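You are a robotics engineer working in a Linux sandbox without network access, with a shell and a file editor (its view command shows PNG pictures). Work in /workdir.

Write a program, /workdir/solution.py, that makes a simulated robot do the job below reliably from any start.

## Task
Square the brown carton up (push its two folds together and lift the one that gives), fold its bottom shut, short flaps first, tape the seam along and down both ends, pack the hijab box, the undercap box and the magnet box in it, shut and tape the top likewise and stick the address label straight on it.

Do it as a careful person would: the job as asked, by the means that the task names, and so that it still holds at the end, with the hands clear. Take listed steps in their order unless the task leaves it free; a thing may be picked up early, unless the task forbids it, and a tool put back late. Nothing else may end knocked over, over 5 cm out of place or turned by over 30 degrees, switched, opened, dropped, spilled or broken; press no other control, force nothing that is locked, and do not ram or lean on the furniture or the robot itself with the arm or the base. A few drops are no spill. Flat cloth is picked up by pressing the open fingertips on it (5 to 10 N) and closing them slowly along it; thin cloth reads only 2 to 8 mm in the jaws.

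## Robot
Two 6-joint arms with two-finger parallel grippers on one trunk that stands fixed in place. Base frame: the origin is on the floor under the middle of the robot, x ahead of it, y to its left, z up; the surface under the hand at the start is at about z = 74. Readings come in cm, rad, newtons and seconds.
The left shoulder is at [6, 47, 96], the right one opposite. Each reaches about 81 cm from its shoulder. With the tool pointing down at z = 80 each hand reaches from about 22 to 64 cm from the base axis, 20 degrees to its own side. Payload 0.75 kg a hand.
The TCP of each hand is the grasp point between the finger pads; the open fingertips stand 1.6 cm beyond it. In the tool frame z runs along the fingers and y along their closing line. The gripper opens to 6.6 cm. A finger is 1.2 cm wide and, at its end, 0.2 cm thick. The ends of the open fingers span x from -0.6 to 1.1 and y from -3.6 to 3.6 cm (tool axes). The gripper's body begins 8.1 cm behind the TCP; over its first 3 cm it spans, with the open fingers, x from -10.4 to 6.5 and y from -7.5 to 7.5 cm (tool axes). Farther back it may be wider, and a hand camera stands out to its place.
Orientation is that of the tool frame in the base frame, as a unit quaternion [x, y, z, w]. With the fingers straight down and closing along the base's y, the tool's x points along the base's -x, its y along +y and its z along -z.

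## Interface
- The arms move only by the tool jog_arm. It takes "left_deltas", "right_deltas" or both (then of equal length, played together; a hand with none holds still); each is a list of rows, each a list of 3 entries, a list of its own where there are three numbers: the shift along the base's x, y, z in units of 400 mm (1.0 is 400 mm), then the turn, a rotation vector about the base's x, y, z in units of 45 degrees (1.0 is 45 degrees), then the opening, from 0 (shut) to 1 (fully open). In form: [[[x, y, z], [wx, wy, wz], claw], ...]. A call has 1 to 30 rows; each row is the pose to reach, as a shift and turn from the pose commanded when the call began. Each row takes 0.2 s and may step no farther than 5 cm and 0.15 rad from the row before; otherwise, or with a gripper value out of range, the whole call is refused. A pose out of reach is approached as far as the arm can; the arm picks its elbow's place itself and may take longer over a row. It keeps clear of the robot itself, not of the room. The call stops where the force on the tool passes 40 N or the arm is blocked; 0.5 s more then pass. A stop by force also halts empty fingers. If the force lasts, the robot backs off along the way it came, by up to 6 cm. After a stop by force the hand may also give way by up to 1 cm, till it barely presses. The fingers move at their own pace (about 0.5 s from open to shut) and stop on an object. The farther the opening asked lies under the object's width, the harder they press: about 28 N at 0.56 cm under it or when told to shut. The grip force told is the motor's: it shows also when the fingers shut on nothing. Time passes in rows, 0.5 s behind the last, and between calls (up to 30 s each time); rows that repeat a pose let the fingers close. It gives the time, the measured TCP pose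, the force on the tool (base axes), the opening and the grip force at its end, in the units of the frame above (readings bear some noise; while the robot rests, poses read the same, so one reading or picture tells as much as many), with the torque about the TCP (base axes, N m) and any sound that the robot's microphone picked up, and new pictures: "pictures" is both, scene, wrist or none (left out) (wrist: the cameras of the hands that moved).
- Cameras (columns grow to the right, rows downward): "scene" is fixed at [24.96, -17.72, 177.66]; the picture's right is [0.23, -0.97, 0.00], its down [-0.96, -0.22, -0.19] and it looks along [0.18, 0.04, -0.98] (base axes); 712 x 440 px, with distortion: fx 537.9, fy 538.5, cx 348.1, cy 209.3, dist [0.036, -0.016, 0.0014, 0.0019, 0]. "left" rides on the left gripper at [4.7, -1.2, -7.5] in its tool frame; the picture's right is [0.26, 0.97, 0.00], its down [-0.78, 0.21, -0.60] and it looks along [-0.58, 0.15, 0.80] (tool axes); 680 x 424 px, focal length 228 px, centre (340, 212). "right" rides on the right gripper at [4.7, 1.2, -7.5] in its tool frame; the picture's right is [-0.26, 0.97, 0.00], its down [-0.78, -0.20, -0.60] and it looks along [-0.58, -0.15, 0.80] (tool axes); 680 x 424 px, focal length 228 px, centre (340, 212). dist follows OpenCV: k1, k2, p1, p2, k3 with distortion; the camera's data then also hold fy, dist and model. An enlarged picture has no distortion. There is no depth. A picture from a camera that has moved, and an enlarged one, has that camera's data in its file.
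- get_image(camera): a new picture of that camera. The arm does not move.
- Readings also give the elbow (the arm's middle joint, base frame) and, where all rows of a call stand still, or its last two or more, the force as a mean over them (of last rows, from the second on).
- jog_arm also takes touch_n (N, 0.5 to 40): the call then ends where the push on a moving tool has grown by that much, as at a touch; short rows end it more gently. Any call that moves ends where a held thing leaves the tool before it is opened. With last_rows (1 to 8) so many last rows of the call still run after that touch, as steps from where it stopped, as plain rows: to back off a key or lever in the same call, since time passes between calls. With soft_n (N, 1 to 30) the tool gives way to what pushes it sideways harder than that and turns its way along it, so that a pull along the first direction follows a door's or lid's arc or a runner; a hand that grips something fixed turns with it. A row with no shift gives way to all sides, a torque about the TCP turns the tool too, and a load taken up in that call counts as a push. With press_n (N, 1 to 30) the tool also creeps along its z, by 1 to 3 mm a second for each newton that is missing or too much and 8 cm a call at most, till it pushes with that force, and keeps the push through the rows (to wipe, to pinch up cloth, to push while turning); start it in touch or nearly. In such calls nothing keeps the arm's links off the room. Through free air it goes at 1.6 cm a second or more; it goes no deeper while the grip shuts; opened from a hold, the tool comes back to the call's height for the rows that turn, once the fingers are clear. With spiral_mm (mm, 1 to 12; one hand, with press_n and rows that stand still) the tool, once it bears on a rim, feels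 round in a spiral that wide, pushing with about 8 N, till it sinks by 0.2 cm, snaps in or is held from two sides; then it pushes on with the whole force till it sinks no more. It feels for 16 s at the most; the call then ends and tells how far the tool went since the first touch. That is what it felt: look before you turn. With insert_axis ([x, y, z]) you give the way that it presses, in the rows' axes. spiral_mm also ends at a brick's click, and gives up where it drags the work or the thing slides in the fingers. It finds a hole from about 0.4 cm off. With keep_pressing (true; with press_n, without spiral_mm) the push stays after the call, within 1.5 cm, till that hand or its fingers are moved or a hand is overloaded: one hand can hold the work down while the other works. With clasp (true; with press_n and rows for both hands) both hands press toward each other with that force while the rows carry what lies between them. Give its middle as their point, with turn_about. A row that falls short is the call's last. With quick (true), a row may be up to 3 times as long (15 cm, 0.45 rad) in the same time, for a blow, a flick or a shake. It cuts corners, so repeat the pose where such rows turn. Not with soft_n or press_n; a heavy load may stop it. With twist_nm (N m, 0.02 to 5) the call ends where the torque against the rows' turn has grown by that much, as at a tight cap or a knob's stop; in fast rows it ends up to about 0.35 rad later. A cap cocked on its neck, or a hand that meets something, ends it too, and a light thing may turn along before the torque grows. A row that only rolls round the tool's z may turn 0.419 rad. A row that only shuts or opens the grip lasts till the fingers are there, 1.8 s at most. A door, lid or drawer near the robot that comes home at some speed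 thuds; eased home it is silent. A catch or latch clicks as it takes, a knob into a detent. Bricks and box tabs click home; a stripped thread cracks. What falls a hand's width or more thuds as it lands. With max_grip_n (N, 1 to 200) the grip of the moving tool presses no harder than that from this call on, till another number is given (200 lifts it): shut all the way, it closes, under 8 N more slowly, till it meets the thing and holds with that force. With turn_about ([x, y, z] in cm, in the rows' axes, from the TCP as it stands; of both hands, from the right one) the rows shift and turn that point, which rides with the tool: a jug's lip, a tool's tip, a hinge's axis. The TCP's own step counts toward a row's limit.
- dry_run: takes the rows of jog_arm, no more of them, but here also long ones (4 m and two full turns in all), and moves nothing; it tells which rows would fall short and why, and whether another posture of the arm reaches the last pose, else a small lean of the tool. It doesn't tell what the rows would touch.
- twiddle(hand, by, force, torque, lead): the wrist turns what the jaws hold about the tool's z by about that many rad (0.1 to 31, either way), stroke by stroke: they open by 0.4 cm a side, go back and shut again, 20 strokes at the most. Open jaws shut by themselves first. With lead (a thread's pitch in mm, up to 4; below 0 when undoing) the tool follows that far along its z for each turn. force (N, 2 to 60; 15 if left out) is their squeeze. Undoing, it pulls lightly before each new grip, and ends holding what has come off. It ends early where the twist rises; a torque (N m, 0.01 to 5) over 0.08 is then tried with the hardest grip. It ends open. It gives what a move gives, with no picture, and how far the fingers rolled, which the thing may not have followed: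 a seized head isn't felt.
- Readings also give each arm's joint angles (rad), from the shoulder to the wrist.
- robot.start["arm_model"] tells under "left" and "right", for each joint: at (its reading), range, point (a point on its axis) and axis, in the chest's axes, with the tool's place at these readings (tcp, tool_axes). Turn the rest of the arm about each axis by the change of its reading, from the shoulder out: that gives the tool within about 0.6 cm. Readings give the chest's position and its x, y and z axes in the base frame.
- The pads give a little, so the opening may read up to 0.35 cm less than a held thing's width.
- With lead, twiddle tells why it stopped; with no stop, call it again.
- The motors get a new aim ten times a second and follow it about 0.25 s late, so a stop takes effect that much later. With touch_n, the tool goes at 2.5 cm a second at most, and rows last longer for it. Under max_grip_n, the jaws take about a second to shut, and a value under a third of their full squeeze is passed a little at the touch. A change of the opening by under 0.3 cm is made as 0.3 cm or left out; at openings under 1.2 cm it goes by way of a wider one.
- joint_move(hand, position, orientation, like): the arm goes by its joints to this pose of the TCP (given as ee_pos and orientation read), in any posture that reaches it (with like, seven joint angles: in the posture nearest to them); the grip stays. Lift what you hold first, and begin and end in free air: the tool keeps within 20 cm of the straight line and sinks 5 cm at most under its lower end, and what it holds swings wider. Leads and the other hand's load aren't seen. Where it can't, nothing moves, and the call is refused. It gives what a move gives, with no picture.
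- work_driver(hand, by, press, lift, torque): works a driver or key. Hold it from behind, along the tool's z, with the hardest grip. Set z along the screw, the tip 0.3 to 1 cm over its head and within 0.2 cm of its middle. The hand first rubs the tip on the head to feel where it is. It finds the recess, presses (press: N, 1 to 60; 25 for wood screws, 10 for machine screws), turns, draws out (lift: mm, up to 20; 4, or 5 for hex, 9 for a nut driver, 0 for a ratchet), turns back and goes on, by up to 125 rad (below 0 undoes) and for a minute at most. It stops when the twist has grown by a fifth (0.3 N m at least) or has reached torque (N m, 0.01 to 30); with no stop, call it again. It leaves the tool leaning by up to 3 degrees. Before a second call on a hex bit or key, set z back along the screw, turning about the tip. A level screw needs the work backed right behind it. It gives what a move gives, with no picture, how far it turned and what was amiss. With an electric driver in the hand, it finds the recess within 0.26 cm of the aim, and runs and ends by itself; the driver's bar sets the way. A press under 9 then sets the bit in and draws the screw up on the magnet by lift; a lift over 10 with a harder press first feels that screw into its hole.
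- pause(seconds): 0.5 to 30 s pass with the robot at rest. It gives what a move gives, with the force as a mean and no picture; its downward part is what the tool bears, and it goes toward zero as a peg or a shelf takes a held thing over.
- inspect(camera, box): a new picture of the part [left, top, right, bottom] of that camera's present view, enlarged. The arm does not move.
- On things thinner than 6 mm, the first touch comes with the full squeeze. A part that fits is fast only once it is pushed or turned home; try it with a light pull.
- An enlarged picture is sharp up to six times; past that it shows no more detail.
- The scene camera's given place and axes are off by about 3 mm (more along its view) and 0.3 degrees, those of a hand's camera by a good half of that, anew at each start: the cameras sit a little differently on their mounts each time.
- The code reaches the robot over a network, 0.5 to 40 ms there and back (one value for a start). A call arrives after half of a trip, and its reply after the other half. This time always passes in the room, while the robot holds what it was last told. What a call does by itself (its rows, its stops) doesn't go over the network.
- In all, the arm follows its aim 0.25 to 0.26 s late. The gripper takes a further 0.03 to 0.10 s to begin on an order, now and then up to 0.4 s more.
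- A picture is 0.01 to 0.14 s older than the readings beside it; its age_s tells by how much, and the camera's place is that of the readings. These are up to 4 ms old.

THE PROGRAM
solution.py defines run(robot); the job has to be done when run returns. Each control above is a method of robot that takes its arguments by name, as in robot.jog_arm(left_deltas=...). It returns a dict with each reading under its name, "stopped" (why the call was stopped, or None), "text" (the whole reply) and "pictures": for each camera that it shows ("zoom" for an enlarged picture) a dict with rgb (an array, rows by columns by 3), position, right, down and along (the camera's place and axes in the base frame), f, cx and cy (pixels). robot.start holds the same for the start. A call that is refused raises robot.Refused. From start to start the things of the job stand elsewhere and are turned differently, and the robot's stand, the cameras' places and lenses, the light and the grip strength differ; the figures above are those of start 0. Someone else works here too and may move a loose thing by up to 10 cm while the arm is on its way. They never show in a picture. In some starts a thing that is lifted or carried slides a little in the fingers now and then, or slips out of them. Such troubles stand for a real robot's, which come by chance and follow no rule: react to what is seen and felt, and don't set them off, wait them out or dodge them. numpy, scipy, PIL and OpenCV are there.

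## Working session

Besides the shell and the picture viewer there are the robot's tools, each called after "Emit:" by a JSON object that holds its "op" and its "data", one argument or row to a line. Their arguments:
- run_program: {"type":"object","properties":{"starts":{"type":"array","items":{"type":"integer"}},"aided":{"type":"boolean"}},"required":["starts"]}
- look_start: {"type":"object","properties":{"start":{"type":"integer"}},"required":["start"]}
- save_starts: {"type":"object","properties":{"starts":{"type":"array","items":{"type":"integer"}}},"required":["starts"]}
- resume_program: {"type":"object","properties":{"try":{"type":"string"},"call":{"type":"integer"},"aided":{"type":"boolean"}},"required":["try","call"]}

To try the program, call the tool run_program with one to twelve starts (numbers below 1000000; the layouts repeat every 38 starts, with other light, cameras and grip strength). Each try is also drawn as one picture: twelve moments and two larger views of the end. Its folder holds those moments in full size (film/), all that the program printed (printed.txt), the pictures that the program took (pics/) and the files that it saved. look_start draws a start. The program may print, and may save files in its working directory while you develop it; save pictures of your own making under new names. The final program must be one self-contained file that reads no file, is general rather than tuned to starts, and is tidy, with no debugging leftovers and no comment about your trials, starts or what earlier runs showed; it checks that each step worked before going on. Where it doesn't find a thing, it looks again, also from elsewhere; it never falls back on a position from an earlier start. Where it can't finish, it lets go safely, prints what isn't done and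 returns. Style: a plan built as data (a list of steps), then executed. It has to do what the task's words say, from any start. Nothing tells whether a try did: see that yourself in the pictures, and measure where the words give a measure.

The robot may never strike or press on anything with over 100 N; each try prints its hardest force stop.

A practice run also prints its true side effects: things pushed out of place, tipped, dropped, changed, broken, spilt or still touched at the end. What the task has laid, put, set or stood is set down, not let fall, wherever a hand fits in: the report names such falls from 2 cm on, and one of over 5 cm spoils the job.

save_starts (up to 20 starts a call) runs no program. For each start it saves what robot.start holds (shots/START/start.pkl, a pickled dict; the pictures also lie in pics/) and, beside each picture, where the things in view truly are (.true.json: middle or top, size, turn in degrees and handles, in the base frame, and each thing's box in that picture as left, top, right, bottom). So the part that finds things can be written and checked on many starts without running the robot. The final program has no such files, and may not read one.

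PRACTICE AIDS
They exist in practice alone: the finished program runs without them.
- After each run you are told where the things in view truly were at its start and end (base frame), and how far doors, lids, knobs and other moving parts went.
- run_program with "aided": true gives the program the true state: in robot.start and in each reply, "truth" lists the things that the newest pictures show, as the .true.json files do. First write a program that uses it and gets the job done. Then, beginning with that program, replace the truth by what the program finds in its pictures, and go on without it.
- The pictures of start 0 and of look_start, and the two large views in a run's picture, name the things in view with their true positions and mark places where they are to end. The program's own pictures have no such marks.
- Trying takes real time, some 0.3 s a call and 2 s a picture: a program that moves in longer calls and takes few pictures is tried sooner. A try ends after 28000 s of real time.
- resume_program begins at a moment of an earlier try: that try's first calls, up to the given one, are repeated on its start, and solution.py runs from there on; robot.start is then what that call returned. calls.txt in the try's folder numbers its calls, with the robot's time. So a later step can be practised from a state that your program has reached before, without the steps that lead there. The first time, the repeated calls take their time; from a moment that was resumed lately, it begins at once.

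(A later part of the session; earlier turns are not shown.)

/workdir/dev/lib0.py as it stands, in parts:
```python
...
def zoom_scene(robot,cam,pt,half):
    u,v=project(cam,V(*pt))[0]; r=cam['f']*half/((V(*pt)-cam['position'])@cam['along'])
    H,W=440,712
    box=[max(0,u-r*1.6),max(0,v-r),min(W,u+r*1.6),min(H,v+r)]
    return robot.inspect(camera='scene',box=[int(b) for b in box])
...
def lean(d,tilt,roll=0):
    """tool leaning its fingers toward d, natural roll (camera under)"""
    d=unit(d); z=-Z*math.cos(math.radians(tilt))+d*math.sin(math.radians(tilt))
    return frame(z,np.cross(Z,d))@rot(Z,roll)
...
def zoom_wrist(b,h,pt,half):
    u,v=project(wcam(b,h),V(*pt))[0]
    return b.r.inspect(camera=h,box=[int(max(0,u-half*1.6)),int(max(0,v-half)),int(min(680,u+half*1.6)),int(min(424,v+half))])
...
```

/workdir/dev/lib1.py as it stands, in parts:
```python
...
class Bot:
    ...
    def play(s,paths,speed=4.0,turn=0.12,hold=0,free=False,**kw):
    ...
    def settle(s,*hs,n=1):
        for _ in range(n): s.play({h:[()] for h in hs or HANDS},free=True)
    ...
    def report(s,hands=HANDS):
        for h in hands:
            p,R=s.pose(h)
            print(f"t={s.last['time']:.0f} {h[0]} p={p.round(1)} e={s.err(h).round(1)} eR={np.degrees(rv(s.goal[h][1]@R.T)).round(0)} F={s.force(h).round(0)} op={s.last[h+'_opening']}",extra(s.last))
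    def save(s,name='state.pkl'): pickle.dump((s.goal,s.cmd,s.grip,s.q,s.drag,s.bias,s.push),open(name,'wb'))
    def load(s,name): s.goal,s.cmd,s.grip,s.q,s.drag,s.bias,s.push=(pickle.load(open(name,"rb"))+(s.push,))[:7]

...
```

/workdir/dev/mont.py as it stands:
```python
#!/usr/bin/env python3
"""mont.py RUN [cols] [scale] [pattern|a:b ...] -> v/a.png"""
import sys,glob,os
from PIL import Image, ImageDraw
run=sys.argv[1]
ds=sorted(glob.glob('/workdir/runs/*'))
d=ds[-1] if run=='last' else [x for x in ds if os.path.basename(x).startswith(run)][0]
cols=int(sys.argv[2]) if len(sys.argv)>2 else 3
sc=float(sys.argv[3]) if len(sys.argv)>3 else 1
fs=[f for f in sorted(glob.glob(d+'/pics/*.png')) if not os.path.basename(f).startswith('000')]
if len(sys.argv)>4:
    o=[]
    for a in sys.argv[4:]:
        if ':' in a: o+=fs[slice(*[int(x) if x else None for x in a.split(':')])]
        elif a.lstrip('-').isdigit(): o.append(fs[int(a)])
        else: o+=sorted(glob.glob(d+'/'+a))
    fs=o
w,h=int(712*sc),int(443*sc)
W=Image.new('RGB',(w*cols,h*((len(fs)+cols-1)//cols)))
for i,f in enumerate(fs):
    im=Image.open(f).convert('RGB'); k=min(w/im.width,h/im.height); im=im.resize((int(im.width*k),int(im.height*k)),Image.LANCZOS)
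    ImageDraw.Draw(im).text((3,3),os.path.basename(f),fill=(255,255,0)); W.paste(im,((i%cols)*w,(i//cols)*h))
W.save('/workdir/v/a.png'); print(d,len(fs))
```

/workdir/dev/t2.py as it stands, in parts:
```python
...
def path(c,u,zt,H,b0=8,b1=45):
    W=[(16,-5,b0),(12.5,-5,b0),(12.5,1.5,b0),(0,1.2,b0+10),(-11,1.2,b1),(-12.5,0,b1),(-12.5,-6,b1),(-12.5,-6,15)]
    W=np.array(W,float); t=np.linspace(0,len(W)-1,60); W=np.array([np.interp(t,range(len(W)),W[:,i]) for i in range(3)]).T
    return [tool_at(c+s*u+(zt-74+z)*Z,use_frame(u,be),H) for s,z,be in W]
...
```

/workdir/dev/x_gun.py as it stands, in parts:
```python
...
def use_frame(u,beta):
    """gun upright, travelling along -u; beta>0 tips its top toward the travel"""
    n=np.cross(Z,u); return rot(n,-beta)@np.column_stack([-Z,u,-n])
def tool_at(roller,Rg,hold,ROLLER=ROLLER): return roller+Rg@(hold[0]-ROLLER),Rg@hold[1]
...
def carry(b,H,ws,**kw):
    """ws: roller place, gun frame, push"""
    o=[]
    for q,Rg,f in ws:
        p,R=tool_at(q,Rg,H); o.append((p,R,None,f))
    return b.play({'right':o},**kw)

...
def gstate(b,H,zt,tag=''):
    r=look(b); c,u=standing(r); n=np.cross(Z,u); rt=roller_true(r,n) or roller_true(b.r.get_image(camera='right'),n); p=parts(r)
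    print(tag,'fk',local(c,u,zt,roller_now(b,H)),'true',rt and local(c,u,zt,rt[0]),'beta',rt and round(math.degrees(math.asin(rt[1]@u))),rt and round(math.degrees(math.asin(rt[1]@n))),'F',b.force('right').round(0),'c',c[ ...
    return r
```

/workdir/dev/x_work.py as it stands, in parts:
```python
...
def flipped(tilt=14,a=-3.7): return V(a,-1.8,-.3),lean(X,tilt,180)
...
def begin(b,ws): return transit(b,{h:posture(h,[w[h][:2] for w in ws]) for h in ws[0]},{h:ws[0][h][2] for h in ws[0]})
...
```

Emit:
{"op": "resume_program", "data": {
  "try": "029_start22",
  "call": 31,
  "aided": true
}}

```text
start 22: the program ran to its end; ended at 214 s after 68 calls; force stops 0; side effects: swap gun is still touched; swap gun does not stay where it was left; picture: runs/048_start22/film.png
truly, at the start (base frame, cm): brown carton middle [38.6, -7.2, 74.2], turned -85.0 degrees; hijab box middle [48.9, 30.0, 75.9], turned -92.0 degrees; brown carton inside top [34.2, -7.5, 81.8], turned -85.0 degrees; undercap box middle [47.6, 11.6, 75.7], turned 17.0 degrees; magnet box middle [34.1, 22.8, 75.3], turned -104.0 degrees; address label middle [60.0, 24.3, 81.5], turned -60.0 degrees; rung bracket middle [38.3, 40.5, 76.1], turned -90.0 degrees; brown carton left bottom flap middle [29.9, -4.4, 74.8], turned to 0.0 degrees (shut 90.0, open 0.0); brown carton front bottom flap middle [29.8, -7.9, 74.2], turned to 0.0 degrees (shut 90.0, open 0.0); rung bracket middle [44.1, 40.5, 76.1], turned -86.0 degrees; brown carton left wall middle [38.4, -3.7, 74.8], turned to 2.0 degrees (shut 90.0, open 0.0); rung bracket middle [32.5, 40.5, 76.1], turned -94.0 degrees; rung bracket middle [49.9, 40.5, 76.1], turned -94.0 degrees; brown carton back bottom flap middle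 [31.0, -22.8, 75.1], turned to 0.0 degrees (shut 90.0, open 0.0); brown carton back wall middle [39.9, -22.1, 75.1], turned to 178.0 degrees (shut 90.0, open 0.0); rung middle [46.5, 45.7, 75.9], turned 0.0 degrees
truly, at the end (base frame, cm): brown carton middle [33.6, -8.3, 86.6], turned -64.0 degrees; hijab box middle [48.9, 30.0, 75.9], turned -92.0 degrees; brown carton inside top [40.6, -5.0, 91.1], turned -64.0 degrees; undercap box middle [47.6, 11.6, 75.7], turned 17.0 degrees; magnet box middle [34.1, 22.8, 75.3], turned -104.0 degrees; address label middle [60.0, 24.3, 81.5], turned -60.0 degrees; red tape gun middle [50.0, -26.5, 103.4], turned -79.0 degrees; brown carton right bottom flap middle [44.0, -11.9, 91.1], turned to 93.2 degrees (shut 90.0, open 0.0); brown carton right wall middle [45.5, -15.4, 86.6], turned to 87.4 degrees (shut 90.0, open 0.0); brown carton back bottom flap middle [45.1, -3.6, 94.2], turned to 50.1 degrees (shut 90.0, open 0.0); brown carton front bottom flap middle [36.4, -7.0, 94.0], turned to 53.2 degrees (shut 90.0, open 0.0); brown carton left wall middle [35.9, 4.8, 86.6], turned to 87.4 degrees (shut 90.0, open 0.0); brown carton back wall middle [47.8, -2.3, 86.6], turned to 92.6 degrees (shut 90.0, open 0.0); brown carton left bottom flap middle [37.4, 1.3, 91.0], turned to 94.3 degrees (shut 90.0, open 0.0); brown carton left top flap middle [35.9, 4.8, 78.2], turned to -0.0 degrees (shut 90.0, open 0.0); brown carton back top flap middle [47.7, -2.3, 77.8], turned to 1.8 degrees (shut 90.0, open 0.0)
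truly, parts that move: brown carton left bottom flap turns from 90 (shut) to 0 (open) degrees: 0 at the start, 0 to 155.6 on the way, 94.3 at the end; brown carton front bottom flap turns from 90 (shut) to 0 (open) degrees: 0 at the start, -1.5 to 90.5 on the way, 53.2 at the end; brown carton left wall turns from 90 (shut) to 0 (open) degrees: 2 at the start, 2 to 101 on the way, 87.4 at the end; brown carton back bottom flap turns from 90 (shut) to 0 (open) degrees: 0 at the start, -1.5 to 86.2 on the way, 50.1 at the end; brown carton back wall turns from 90 (shut) to 0 (open) degrees: 178 at the start, 79 to 178 on the way, 92.6 at the end; brown carton right bottom flap turns from 90 (shut) to 0 (open) degrees: 0 at the start, 0 to 154.1 on the way, 93.2 at the end; brown carton right wall turns from 90 (shut) to 0 (open) degrees: 92.5 at the start, 82.8 to 101 on the way, 87.4 at the end; brown carton right top flap turns from 90 (shut) to 0 (open) degrees: 0 at the start, 0 to 0 on the way, 0 at the end
eR=[ 1. -0.  0.] F=[ 1. -2.  6.] op=6.59 
t=135 r p=[ 47.7 -12.4  90.6] e=[ 0.1 -0.  -0.6] eR=[-0.  0.  1.] F=[2. 3. 8.] op=6.59 
   STOP stopped in row 5 (left hand): the held thing left the tool; the commanded pose is now the measured one
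pinch bbf=-2 btf=0 bw=86 fbf=-1 lbf=156 ltf=-0 lw=94 rbf=154 rtf=0 rw=94 [('f', [33.5, -8.7, 86.7]), ('l', [35.9, 5.1, 86.7])] [(-67.0, 90)]
t=137 l p=[37.   4.4 90. ] e=[0. 0. 0.] eR=[0. 0. 0.] F=[-5. 11. -2.] op=1.9 
t=137 r p=[ 47.6 -12.5  90.3] e=[0. 0. 0.] eR=[0. 0. 0.] F=[-6. -4. -2.] op=1.95 
free bbf=-1 btf=1 bw=89 fbf=-1 lbf=94 ltf=-0 lw=91 rbf=93 rtf=0 rw=91 [('f', [33.6, -8.6, 86.6]), ('l', [36.2, 4.9, 86.6])] [(-67.0, 90)]
   WARN left [0.64 1.03 0.2  0.67 1.45 0.63] -0.2
   REACH left hand out of reach, approached as far as the arm can: row 11 (row 11: the arm is stretched; short by 0.7 cm and 0.035 rad)
   {'l': (4.5, np.float64(-0.6)), 'r': (4.5, np.float64(0.4))}
   {'l': (np.float64(4.0), np.float64(0.6)), 'r': (np.float64(6.3), np.float64(0.3))}
   {'l': (np.float64(4.6), np.float64(1.0)), 'r': (np.float64(8.2), np.float64(0.1))}   {'l': (np.float64(5.9), np.float64(0.4)), 'r': (np.float64(8.9), np.float64(0.1))}
   {'l': (np.float64(6.4), np.float64(-0.5)), 'r': (np.float64(9.4), np.float64(0.0))}
   {'l': (np.float64(5.6), np.float64(-0.4)), 'r': (np.float64(9.5), np.float64(-0.4))}
   {'l': (np.float64(4.8), np.float64(-0.3)), 'r': (np.float64(7.7), np.float64(-0.1))}
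   {'l': (np.float64(4.0), np.float64(-0.3)), 'r': (np.float64(7.3), np.float64(0.5))}
90 bbf=83 btf=4 bw=92 fbf=90 ftf=-3 lbf=94 lw=88 rbf=93 rtf=0 rw=89 [('f', [33.9, -8.3, 86.6]), ('b', [47.9, -2.0, 86.6])] [(-64.0, 90)]
back bbf=50 btf=2 bw=93 fbf=53 lbf=94 ltf=-0 lw=87 rbf=93 rtf=0 rw=87 [('f', [33.6, -8.3, 86.6]), ('b', [47.8, -2.3, 86.6])] [(-64.0, 90)]
[-0.05  0.43  1.51  0.07  0.96  2.88] (array([-0.05,  0.67,  1.62,  0.09,  0.61,  2.85]), 14.729751388737967)
t=196 r p=[ 56.7 -48.4  76.8] e=[-0.1 -0.1 -0.2] eR=[0. 0. 0.] F=[-12.   0.   4.] op=2.18 
t=197 r p=[ 56.4 -48.4  79.9] e=[ 0.2 -0.1  0.7] eR=[-0. -1. -0.] F=[  1.   0. -14.] op=2.18 
([59.7, -46.1, 79.9], 11.0, 2, [[50.8, -49.6, 80.1]])
[40.6 -5.  74. ] [ 0.39 -0.92  0.  ]
[-0.06  0.07  1.62  0.06  1.22  2.89] [ 0.58 -0.09  2.16  0.69 -0.33 -0.75]
[ 0.37 -0.18  2.05  0.11 -0.05 -0.26]
t=212 r p=[ 51.  -29.  113.1] e=[ 0.3 -0.4  0.1] eR=[-0.  0. -0.] F=[14.  7. -5.] op=2.18 
 fk [19.9  0.  -2.6] true [20.4  0.  -3.2] beta 8 -1 F [-1.  2.  1.] c [40.6 -5. ] -67 [50, 53]
```

```bash
cd /workdir; tail -1 runs/048_start22/calls.txt; cat >> dev/x_work.py <<'E'
def hold1(b,c,u,zt,s=-6,F=10):
    R=lean(u,45); p=c+s*u+(zt-74)*Z-1.6*R[:,2]
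    begin(b,[{'left':(p+12*Z-5*u,R,1)},{'left':(p,R,1)}]); b.go('left',p+7*Z,R,free=True); b.settle('left')
    b.go('left',p+1.5*Z,f=-4*Z,speed=1.5); b.go('left',p,f=-F*Z,speed=1); b.report(['left'])
def hold2(b,c,u,zt,s=-3,F=10):
    n=np.cross(Z,u); R=lean(rot(Z,-55)@u,50); p=c+s*u+5.9*n+(zt-74)*Z-1.6*R[:,2]
    b.play({'left':[(b.goal['left'][0]+1*Z,None,None,0*Z),(b.goal['left'][0]+5*Z-3*u,None,0),(p+5*Z-6*u+2*n,R),(p+3*Z,R)]},free=True); b.settle('left')
    b.go('left',p,f=-F*Z,speed=1); b.report(['left'])
E
cat > solution.py <<'E'
import sys; sys.path.insert(0,'/workdir/dev')
from x_work import *
def run(robot):
    robot.start.update(robot.pause(seconds=.5))
    b=Bot(robot); b.load('/workdir/runs/048_start22/state.pkl'); zt=91.85; H=flipped(); cam=robot.start if 0 else None
    c,u=V(40.7,-5.15,74),hd(-64.5); n=np.cross(Z,u)
    hold1(b,c,u,zt)
    off=V(.5,0,-.6)
    def W(s,z,be,fu=0,fz=0): return (c+(s-off[0])*u+(zt-74+z-off[2])*Z,use_frame(u,be),fu*u+fz*Z)
    def mv(tag,*ws,**kw):
        carry(b,H,[W(*w) for w in ws],speed=1.2,turn=.06,**kw); r=gstate(b,H,zt,tag); return r
    mv('near',(14.5,-5.5,8)); b.settle('right')
    mv('press',(12.5,-5.5,8),(12.5,-5.5,8,-4))
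    mv('up',(12.5,-1.5,8,-4))
    mv('corner',(12.5,0,8,-2),(12.5,2.2,8,0),(10.5,2.2,8),(10,1.2,8,0,-4))
    mv('top',(2,1.2,12,-1,-5))
    hold2(b,c,u,zt)
    mv('top2',(-9.5,1.2,35,-1,-5)); b.save()
    mv('edge',(-11.3,1.2,42,0,-3),(-12.3,.8,45,0,-1),(-12.6,-.5,48,1,0))
    r=mv('down',(-12.5,-5.5,48,3,-1)); zoom_scene(robot,r['pictures']['scene'],c-12*u+16*Z,10); robot.get_image(camera='left')
    for be in(35,25,15):
        r=mv(f'cut{be}',(-12.5,-5.5,be,3,0))
    zoom_scene(robot,r['pictures']['scene'],c-12*u+16*Z,10); robot.get_image(camera='left')
E
```

```text
99 214.1 s get_image
```

Emit:
{"op": "resume_program", "data": {
  "try": "048_start22",
  "call": 99,
  "aided": true
}}

```text
start 22: the program ran to its end; ended at 247 s after 36 calls; force stops 3, the hardest at 40 N; side effects: swap gun is still touched; picture: runs/049_start22/film.png
truly, at the start (base frame, cm): brown carton middle [38.6, -7.2, 74.2], turned -85.0 degrees; hijab box middle [48.9, 30.0, 75.9], turned -92.0 degrees; brown carton inside top [34.2, -7.5, 81.8], turned -85.0 degrees; undercap box middle [47.6, 11.6, 75.7], turned 17.0 degrees; magnet box middle [34.1, 22.8, 75.3], turned -104.0 degrees; address label middle [60.0, 24.3, 81.5], turned -60.0 degrees; rung bracket middle [38.3, 40.5, 76.1], turned -90.0 degrees; brown carton left bottom flap middle [29.9, -4.4, 74.8], turned to 0.0 degrees (shut 90.0, open 0.0); brown carton front bottom flap middle [29.8, -7.9, 74.2], turned to 0.0 degrees (shut 90.0, open 0.0); rung bracket middle [44.1, 40.5, 76.1], turned -86.0 degrees; brown carton left wall middle [38.4, -3.7, 74.8], turned to 2.0 degrees (shut 90.0, open 0.0); rung bracket middle [32.5, 40.5, 76.1], turned -94.0 degrees; rung bracket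 middle [49.9, 40.5, 76.1], turned -94.0 degrees; brown carton back bottom flap middle [31.0, -22.8, 75.1], turned to 0.0 degrees (shut 90.0, open 0.0); brown carton back wall middle [39.9, -22.1, 75.1], turned to 178.0 degrees (shut 90.0, open 0.0); rung middle [46.5, 45.7, 75.9], turned 0.0 degrees
truly, at the end (base frame, cm): brown carton middle [35.0, -10.3, 86.6], turned -61.0 degrees; hijab box middle [48.9, 30.0, 75.9], turned -92.0 degrees; brown carton inside top [41.7, -6.6, 91.1], turned -61.0 degrees; undercap box middle [47.6, 11.6, 75.7], turned 17.0 degrees; magnet box middle [34.1, 22.8, 75.3], turned -104.0 degrees; address label middle [60.0, 24.3, 81.5], turned -60.0 degrees; red tape gun middle [33.7, 12.2, 90.3], turned -69.0 degrees; brown carton back bottom flap middle [45.4, -5.2, 91.7], turned to 90.3 degrees (shut 90.0, open 0.0); brown carton left bottom flap middle [38.2, -0.5, 91.0], turned to 94.2 degrees (shut 90.0, open 0.0); brown carton back wall middle [48.8, -3.4, 86.6], turned to 92.6 degrees (shut 90.0, open 0.0); brown carton left wall middle [36.4, 2.9, 86.6], turned to 87.4 degrees (shut 90.0, open 0.0); brown carton front bottom flap middle [38.4, -8.4, 91.7], turned to 89.5 degrees (shut 90.0, open 0.0); brown carton right bottom flap middle [45.6, -13.2, 91.1], turned to 93.1 degrees (shut 90.0, open 0.0); brown carton back top flap middle [48.8, -3.4, 77.8], turned to -0.2 degrees (shut 90.0, open 0.0); brown carton left top flap middle [36.4, 2.9, 78.2], turned to -0.0 degrees (shut 90.0, open 0.0); brown carton right wall middle [47.4, -16.6, 86.6], turned to 87.4 degrees (shut 90.0, open 0.0)
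truly, parts that move: brown carton left bottom flap turns from 90 (shut) to 0 (open) degrees: 0 at the start, 0 to 155.6 on the way, 94.2 at the end; brown carton front bottom flap turns from 90 (shut) to 0 (open) degrees: 0 at the start, -1.5 to 90.5 on the way, 89.5 at the end; brown carton left wall turns from 90 (shut) to 0 (open) degrees: 2 at the start, 2 to 101 on the way, 87.4 at the end; brown carton back bottom flap turns from 90 (shut) to 0 (open) degrees: 0 at the start, -1.5 to 90.4 on the way, 90.3 at the end; brown carton back wall turns from 90 (shut) to 0 (open) degrees: 178 at the start, 79 to 178 on the way, 92.6 at the end; brown carton right bottom flap turns from 90 (shut) to 0 (open) degrees: 0 at the start, 0 to 154.1 on the way, 93.1 at the end; brown carton right wall turns from 90 (shut) to 0 (open) degrees: 92.5 at the start, 82.8 to 101 on the way, 87.4 at the end; brown carton right top flap turns from 90 (shut) to 0 (open) degrees: 0 at the start, 0 to 0 on the way, 0 at the end
   posture left [ 0.9  0.1  1.7  0.3  0.6 -0.4] m0.88 w0.31 s17
t=221 l p=[37.4  1.6 93.3] e=[ 0.2 -0.3 -0.3] eR=[-1.  1.  1.] F=[ 1.  1. 17.] op=6.57 
near fk [13.9  0.6 -5.2] true [14.5  0.8 -5.7] beta 9 -1 F [-9. -7. -2.] c [40.4 -5.1] -67 [90, 87, 1] 
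press fk [12.3  0.7 -5. ] true [13.   1.3 -5.6] beta 12 0 F [-6. -9. -4.] c [40.4 -5.1] -67 [90, 87, 1] 
up fk [12.4  0.9 -1.4] true [12.9  1.6 -1.9] beta 13 0 F [  2.   0. -12.] c [40.4 -5.1] -67 [90, 87, 1] 
corner fk [9.5 1.  1.8] true [9.8 1.8 1.4] beta 8 0 F [-1. -3.  0.] c [40.4 -5.1] -67 [90, 88, 1] 
top fk [1.3 0.5 1.5] true [1.7 1.4 1.2] beta 13 1 F [ -2. -10.   2.] c [40.4 -5.1] -67 [90, 90, 1] heard: rip, rip
t=237 l p=[45.5  2.  92.4] e=[-0.2 -0.8  0.5] eR=[-3.  3.  0.] F=[ 9. -5. 20.] op=0.0 
top2 fk [-9.1  0.7  1.2] true [-8.3  1.8  1.2] beta 41 1 F [ -2. -18.   2.] c [40.6 -5. ] -64 [90, 90, 2] heard: rip, rip, rip
edge fk [-12.6   1.4  -0.7] true [-12.2   2.6  -0.7] beta 49 2 F [ -2. -23.  -5.] c [40.6 -5. ] -64 [90, 90, 2] heard: rip
down fk [-12.6   1.1  -7.5] true [-12.3   2.6  -7.9] beta 48 2 F [-1. -2. -9.] c [40.7 -5. ] -64 [90, 90, 2] 
   STOP stopped in row 3 (right hand): the force on the tool passed its limit at 40 N (the readings are from after the stop); the commanded pose is now the me
cut35 fk [-13.    0.7  -9.2] true [-12.6   2.   -9.6] beta 46 0 F [ -2. -21.  -3.] c [40.8 -5.1] -64 [90, 90, 2] heard: snap
   STOP stopped in row 3 (right hand): the force on the tool passed its limit at 40 N (the readings are from after the stop); the commanded pose is now the me
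cut25 fk [-13.9   0.9 -11.6] true [-13.4   1.8 -12. ] beta 44 -5 F [ -3. -26.  -2.] c [41.3 -5.7] -60 [90, 90, 0] 
   STOP stopped in row 3 (right hand): the force on the tool passed its limit at 40 N (the readings are from after the stop); the commanded pose is now the me
cut15 fk [-14.8   0.  -14.9] true [-14.3   1.  -15.3] beta 42 -6 F [ -1. -17.  -3.] c [41.7 -6.6] -61 [90, 90, 0]
```

View /workdir/runs/049_start22/film.png

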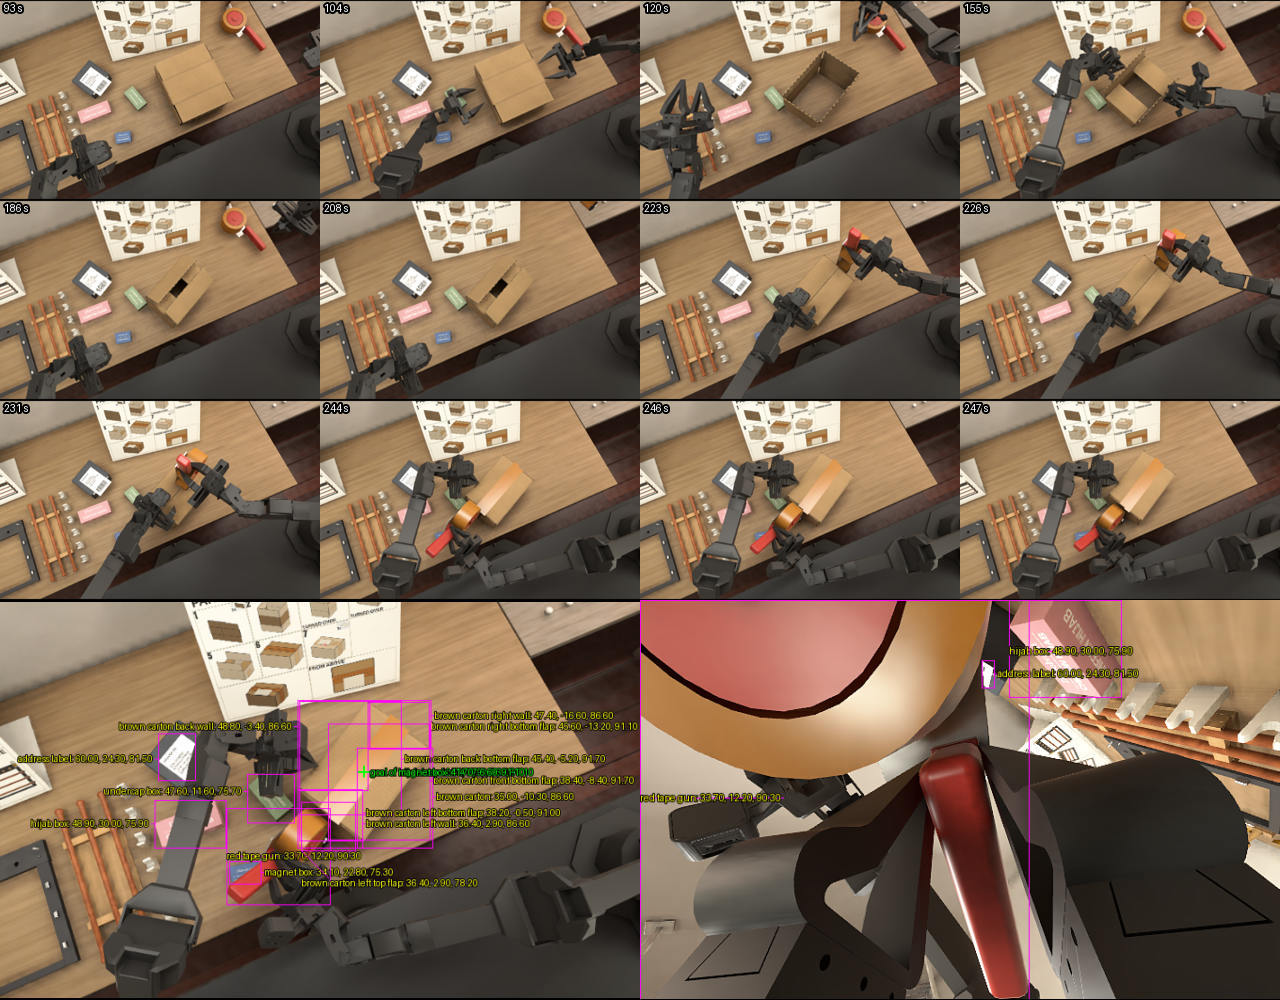

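```bash
cd /workdir; python dev/mont.py last 2 1 -8:; tail -37 runs/049_start22/calls.txt | tr '\n' ';'
```

```text
/workdir/runs/049_start22 8
99 214.1 s get_image;100 215.2 s pause;101 216.9 s jog_arm;102 217.8 s jog_arm;103 218.6 s jog_arm;104 219.9 s jog_arm;105 221.0 s jog_arm;106 222.7 s jog_arm;107 222.8 s get_image;108 223.5 s jog_arm;109 224.8 s jog_arm;110 224.8 s get_image;111 226.2 s jog_arm;112 226.2 s get_image;113 228.3 s jog_arm;114 228.4 s get_image;115 230.5 s jog_arm;116 230.5 s get_image;117 234.5 s jog_arm;118 235.2 s jog_arm;119 236.6 s jog_arm;120 240.3 s jog_arm;121 240.3 s get_image;122 242.4 s jog_arm;123 242.5 s get_image;124 244.1 s jog_arm;125 244.1 s get_image;126 244.2 s inspect;127 244.2 s get_image;128 245.2 s jog_arm;129 245.2 s get_image;130 246.2 s jog_arm;131 246.2 s get_image;132 247.2 s jog_arm;133 247.2 s get_image;134 247.2 s inspect;135 247.3 s get_image;
```

View /workdir/v/a.png

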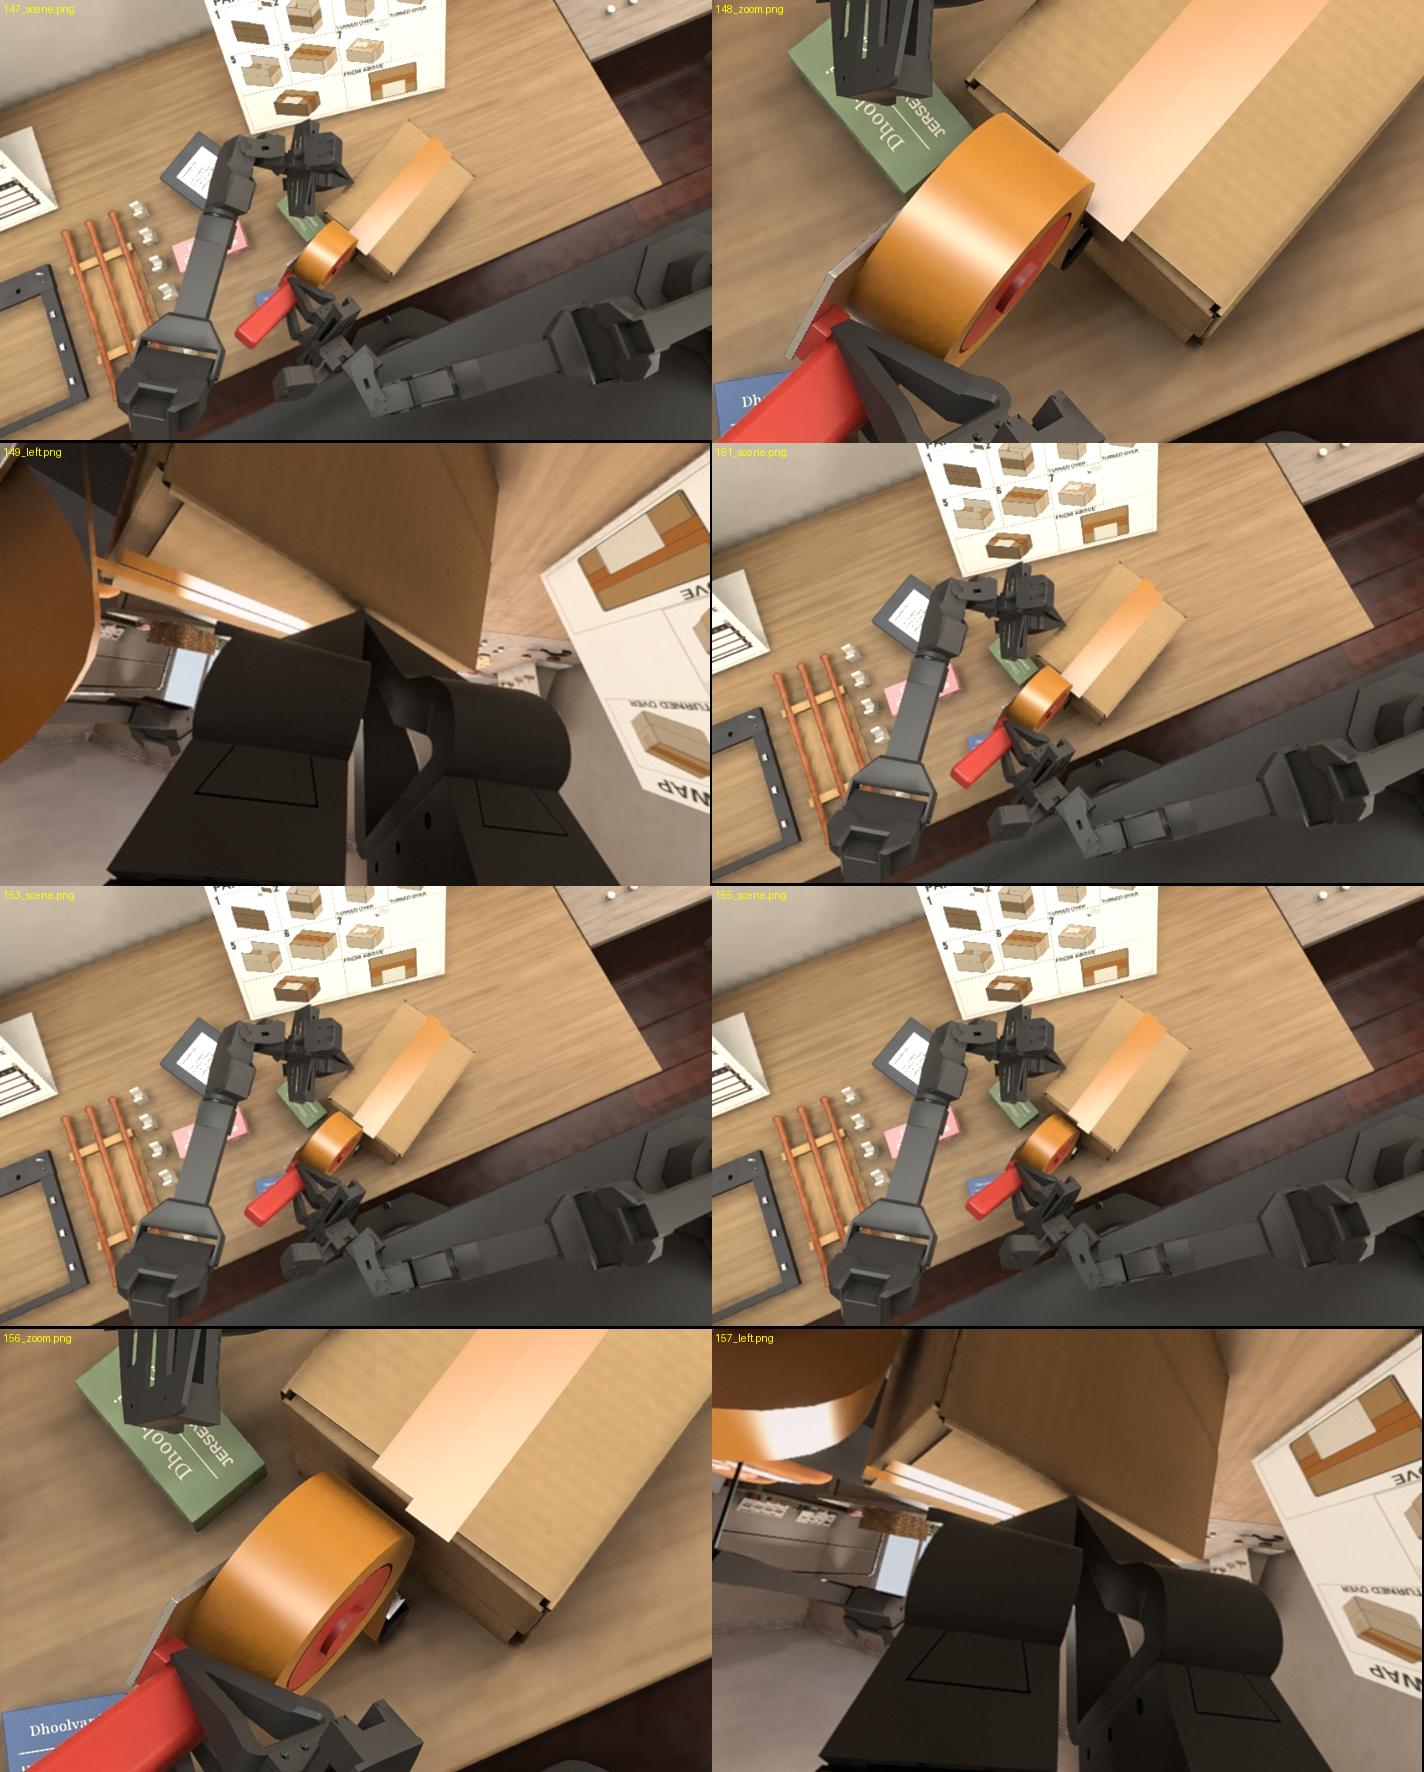

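```bash
cd /workdir; cat > solution.py <<'E'
import sys; sys.path.insert(0,'/workdir/dev')
from x_work import *
def run(robot):
    robot.start.update(robot.pause(seconds=.5))
    b=Bot(robot); b.load('/workdir/runs/048_start22/state.pkl'); zt=91.85; H=flipped()
    c,u=V(40.7,-5.15,74),hd(-64.5); n=np.cross(Z,u)
    hold1(b,c,u,zt,-8,12)
    off=V(.2,1.2,-.5)
    def W(s,z,be,fu=0,fz=0): return (c+(s-off[0])*u-off[1]*n+(zt-74+z-off[2])*Z,use_frame(u,be),fu*u+fz*Z)
    def mv(tag,*ws,**kw):
        carry(b,H,[W(*w) for w in ws],speed=1.2,turn=.06,**kw); r=gstate(b,H,zt,tag); return r
    mv('near',(14.5,-8,-10)); b.settle('right')
    mv('press',(12.5,-8,-10),(12.5,-8,-10,-5))
    mv('up-10',(12.5,-4.5,-10,-5))
    mv('up-45',(12.5,-4.5,-45,-5),(12.5,-1,-45,-5))
    mv('corner',(12.4,.3,-40,-3,-1),(11.8,1.4,-35,-1,-2),(10,1.2,-10,0,-4))
    mv('top',(6,1.2,0,-1,-5))
    mv('-15',(6,1.2,-15,-1,-5),(2,1.2,-15,-1,-5))
    hold2(b,c,u,zt); b.save()
    mv('-30',(2,1.2,-30,-1,-5),(-2,1.2,-30,-1,-5))
    mv('-42',(-2,1.2,-42,-1,-5),(-6,1.2,-42,-1,-5))
    r=mv('-55',(-6,1.2,-55,-1,-5));  robot.get_image(camera='left')
    r=mv('-55',(-9,1.2,-55,-1,-5));  robot.get_image(camera='left')
    r=mv('lift',(-9,8,-20),(-9,10,20)); zoom_scene(robot,r['pictures']['scene'],c+16*Z,12); robot.get_image(camera='left')
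    b.go('left',b.goal['left'][0]+8*Z,f=0*Z)
    b.go('right',*tool_at(c+34*u+12*Z,use_frame(u,0),H)[:1]) if 0 else None
E
```

```text
(no output)
```

Emit:
{"op": "resume_program", "data": {
  "try": "048_start22",
  "call": 99,
  "aided": true
}}

```text
start 22: the program ran to its end; ended at 258 s after 39 calls; force stops 0; side effects: swap gun is still touched; picture: runs/050_start22/film.png
truly, at the start (base frame, cm): brown carton middle [38.6, -7.2, 74.2], turned -85.0 degrees; hijab box middle [48.9, 30.0, 75.9], turned -92.0 degrees; brown carton inside top [34.2, -7.5, 81.8], turned -85.0 degrees; undercap box middle [47.6, 11.6, 75.7], turned 17.0 degrees; magnet box middle [34.1, 22.8, 75.3], turned -104.0 degrees; address label middle [60.0, 24.3, 81.5], turned -60.0 degrees; rung bracket middle [38.3, 40.5, 76.1], turned -90.0 degrees; brown carton left bottom flap middle [29.9, -4.4, 74.8], turned to 0.0 degrees (shut 90.0, open 0.0); brown carton front bottom flap middle [29.8, -7.9, 74.2], turned to 0.0 degrees (shut 90.0, open 0.0); rung bracket middle [44.1, 40.5, 76.1], turned -86.0 degrees; brown carton left wall middle [38.4, -3.7, 74.8], turned to 2.0 degrees (shut 90.0, open 0.0); rung bracket middle [32.5, 40.5, 76.1], turned -94.0 degrees; rung bracket middle [49.9, 40.5, 76.1], turned -94.0 degrees; brown carton back bottom flap middle [31.0, -22.8, 75.1], turned to 0.0 degrees (shut 90.0, open 0.0); brown carton back wall middle [39.9, -22.1, 75.1], turned to 178.0 degrees (shut 90.0, open 0.0); rung middle [46.5, 45.7, 75.9], turned 0.0 degrees
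truly, at the end (base frame, cm): brown carton middle [26.2, 13.1, 86.6], turned -79.0 degrees; hijab box middle [48.9, 30.0, 75.9], turned -92.0 degrees; brown carton inside top [33.7, 14.5, 91.1], turned -79.0 degrees; undercap box middle [48.6, 12.0, 75.7], turned 19.0 degrees; magnet box middle [32.5, 28.7, 75.3], turned -84.0 degrees; address label middle [60.0, 24.3, 81.5], turned -60.0 degrees; red tape gun middle [37.9, 3.5, 116.7], turned -58.0 degrees; brown carton right bottom flap middle [35.3, 7.0, 91.1], turned to 92.9 degrees (shut 90.0, open 0.0); brown carton back bottom flap middle [38.5, 14.8, 94.1], turned to 50.8 degrees (shut 90.0, open 0.0); brown carton right wall middle [35.9, 3.2, 86.6], turned to 87.4 degrees (shut 90.0, open 0.0); brown carton back wall middle [41.4, 15.3, 86.6], turned to 92.6 degrees (shut 90.0, open 0.0); brown carton front bottom flap middle [29.2, 13.6, 94.0], turned to 53.0 degrees (shut 90.0, open 0.0); brown carton left bottom flap middle [32.2, 21.4, 91.0], turned to 94.1 degrees (shut 90.0, open 0.0); brown carton left wall middle [31.7, 25.2, 86.6], turned to 87.4 degrees (shut 90.0, open 0.0); brown carton front top flap middle [26.2, 13.1, 77.8], turned to 0.1 degrees (shut 90.0, open 0.0); leaflet middle [74.5, -7.7, 87.3], turned -99.0 degrees
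truly, parts that move: brown carton left bottom flap turns from 90 (shut) to 0 (open) degrees: 0 at the start, 0 to 94.3 on the way, 94.1 at the end; brown carton front bottom flap turns from 90 (shut) to 0 (open) degrees: 0 at the start, 0 to 87.2 on the way, 53 at the end; brown carton left wall turns from 90 (shut) to 0 (open) degrees: 2 at the start, 2 to 87.6 on the way, 87.4 at the end; brown carton back bottom flap turns from 90 (shut) to 0 (open) degrees: 0 at the start, 0 to 90.4 on the way, 50.8 at the end; brown carton back wall turns from 90 (shut) to 0 (open) degrees: 178 at the start, 92.4 to 178 on the way, 92.6 at the end; brown carton right bottom flap turns from 90 (shut) to 0 (open) degrees: 93.2 at the start, 92.9 to 93.2 on the way, 92.9 at the end; brown carton left top flap turns from 90 (shut) to 0 (open) degrees: -0 at the start, -0 to -0 on the way, -0 at the end; brown carton back top flap turns from 90 (shut) to 0 (open) degrees: 1.8 at the start, -0.5 to 1.8 on the way, -0.5 at the end
   posture left [ 0.9 -0.   1.8  0.3  0.6 -0.5] m0.93 w0.29 s19
t=221 l p=[36.5  3.4 93.3] e=[ 0.2 -0.3 -0.3] eR=[-1.  1.  2.] F=[-0.  2. 20.] op=6.57 
near fk [14.7 -0.8 -7.7] true [15.7 -0.8 -8.4] beta -9 -3 F [1. 1. 3.] c [40.4 -5.1] -67 [90, 87, 1] 
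press fk [11.8 -0.9 -7.9] true [13.  -0.5 -8.7] beta -6 -2 F [-10.  -7.  -2.] c [40.4 -5.1] -67 [90, 87, 1] 
up-10 fk [11.9 -0.8 -4.9] true [12.8 -0.3 -5.6] beta -7 -2 F [  3.   0. -16.] c [40.4 -5.1] -67 [90, 87, 1] 
up-45 fk [11.5 -2.  -2.1] true [12.8 -1.3 -2.8] beta -41 -5 F [  2.  -1. -15.] c [40.4 -5.1] -67 [90, 87, 1, 1] 
corner fk [12.3 -0.2  0. ] true [13.  -0.2 -0.6] beta -6 -3 F [ 2. -0. -9.] c [40.4 -5. ] -67 [90, 87, 1, 1] 
top fk [10.   0.8  1.2] true [12.2  1.2  0.6] beta 12 0 F [ -3. -14.  -4.] c [40.4 -5. ] -67 [90, 87, 1, 1] heard: rip
-15 fk [7.7 1.5 1.7] true [12.3  1.   0.4] beta 7 -1 F [ -0. -15.   4.] c [40.6 -5. ] -67 [87, 90, 2, 0] 
t=243 l p=[46.   2.  92.5] e=[-0.6 -0.9  0.3] eR=[-3.  3.  0.] F=[ 9. -6. 20.] op=0.0 
-30 fk [11.4 -0.8 -0.6] true [12.8 -1.3 -2.1] beta -21 -3 F [ -6. -15.  -2.] c [36.5  4.4] -64 [54, 53, 1, 0] heard: rip
-42 fk [ 8.8 -0.8 -1.5] true [12.7 -1.8 -5.2] beta -21 -4 F [ -4. -18.  -1.] c [36.5  4.4] -64 [54, 53, 1, 0] heard: rip
-55 fk [11.9  1.1 -0.2] true [13.   3.2 -3.4] beta -43 -13 F [-0.  1.  3.] c [33.7 11.5] -83 [53, 0, 53, 0] 
-55 fk [11.8  0.6 -0.3] true [12.9  2.8 -3.7] beta -41 -15 F [-8. -8. -1.] c [33.2 14.1] -84 [53, 0, 53, 0] 
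lift fk [11.4  2.5 10.7] true [11.7  5.1 10. ] beta 20 11 F [ -4. -19. -11.] c [33.7 14.5] -81 [51, 53, 0] heard: snap
```

```bash
cd /workdir; python - <<'E'
from PIL import Image
import glob
fs=sorted(glob.glob('runs/050_start22/pics/*.png')); print(fs)
W=Image.new('RGB',(1424,886))
for i,f in enumerate([f for f in fs if 'zoom' in f]+[f for f in fs if 'left' in f][-1:]+[f for f in fs if 'scene' in f][-1:]+[f for f in fs if 'scene' in f][5:6]):
    im=Image.open(f).convert('RGB')
    if 'scene' in f: im=im.crop((190,100,530,310)).resize((712,440),Image.LANCZOS)
    W.paste(im,((i%2)*712,(i//2)*443))
W.save('v/a.png')
E
```

```text
['runs/050_start22/pics/121_right.png', 'runs/050_start22/pics/129_scene.png', 'runs/050_start22/pics/132_scene.png', 'runs/050_start22/pics/134_scene.png', 'runs/050_start22/pics/136_scene.png', 'runs/050_start22/pics/138_scene.png', 'runs/050_start22/pics/140_scene.png', 'runs/050_start22/pics/142_scene.png', 'runs/050_start22/pics/147_scene.png', 'runs/050_start22/pics/149_scene.png', 'runs/050_start22/pics/151_scene.png', 'runs/050_start22/pics/152_left.png', 'runs/050_start22/pics/154_scene.png', 'runs/050_start22/pics/155_left.png', 'runs/050_start22/pics/157_scene.png', 'runs/050_start22/pics/158_zoom.png', 'runs/050_start22/pics/159_left.png']
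```

View /workdir/v/a.png

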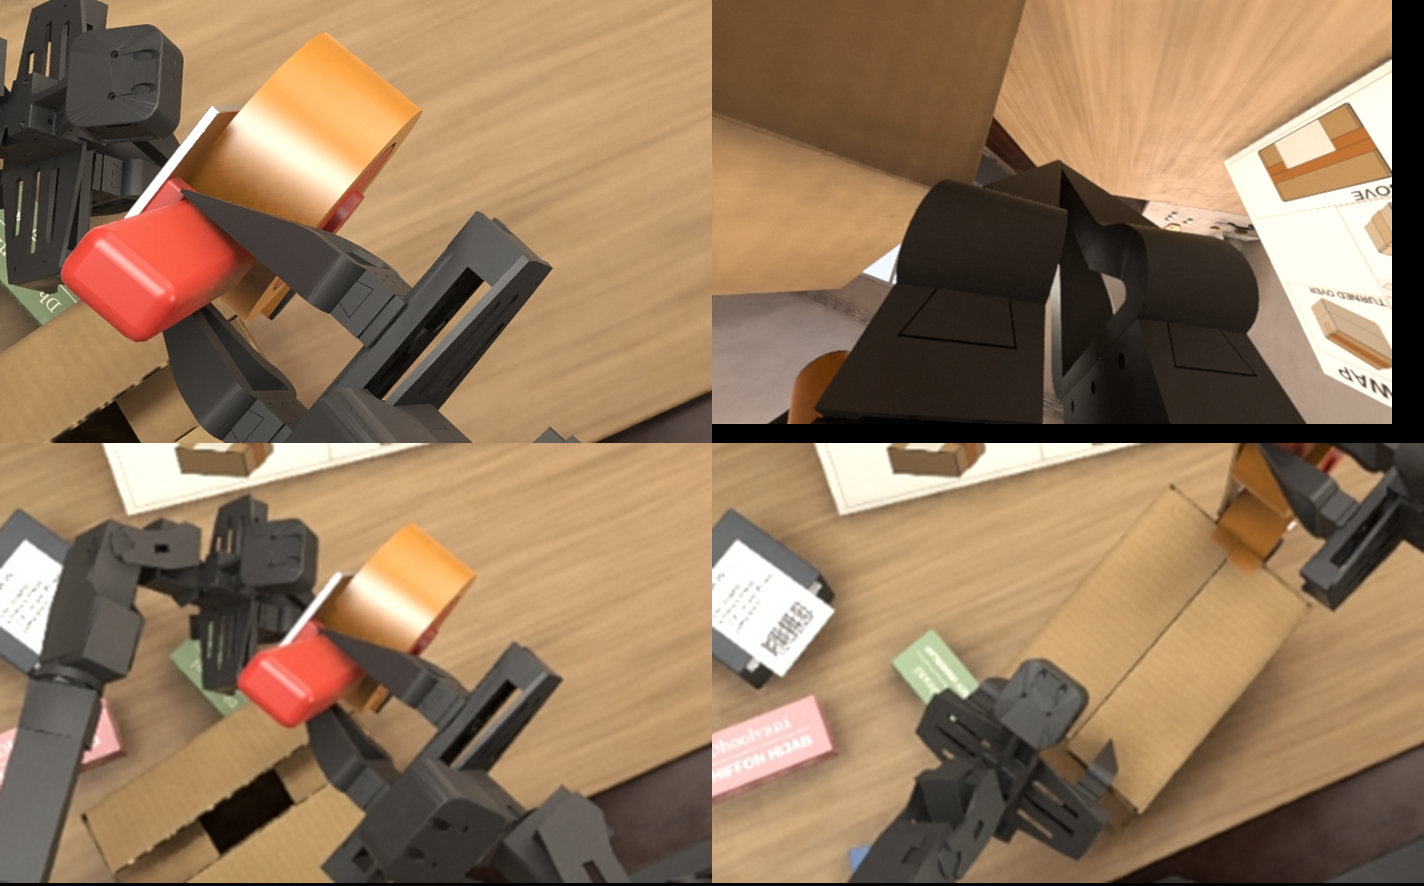

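```bash
cd /workdir; cat > solution.py <<'E'
import sys; sys.path.insert(0,'/workdir/dev')
from x_work import *
def run(robot):
    robot.start.update(robot.pause(seconds=.5))
    b=Bot(robot); c,u=V(41.7,-6.6,74),hd(-61); n=np.cross(Z,u)
    b.by('right',22*Z-1*u); b.by('left',10*Z); b.by('right',35*u); b.go('right',V(50,-50,100),b.goal['right'][1]); b.go('right',g=1,hold=3)
    for h,d in(('right',u),('left',-u)):
        p,R=aim(h,c+27*d+20*Z-3*n,c+11*d+14*Z); begin(b,[{h:(p+8*Z,R,1)}]); b.go(h,p,R); robot.get_image(camera=h); zoom_wrist(b,h,c+11*d+15*Z,90)
E
```

```text
(no output)
```

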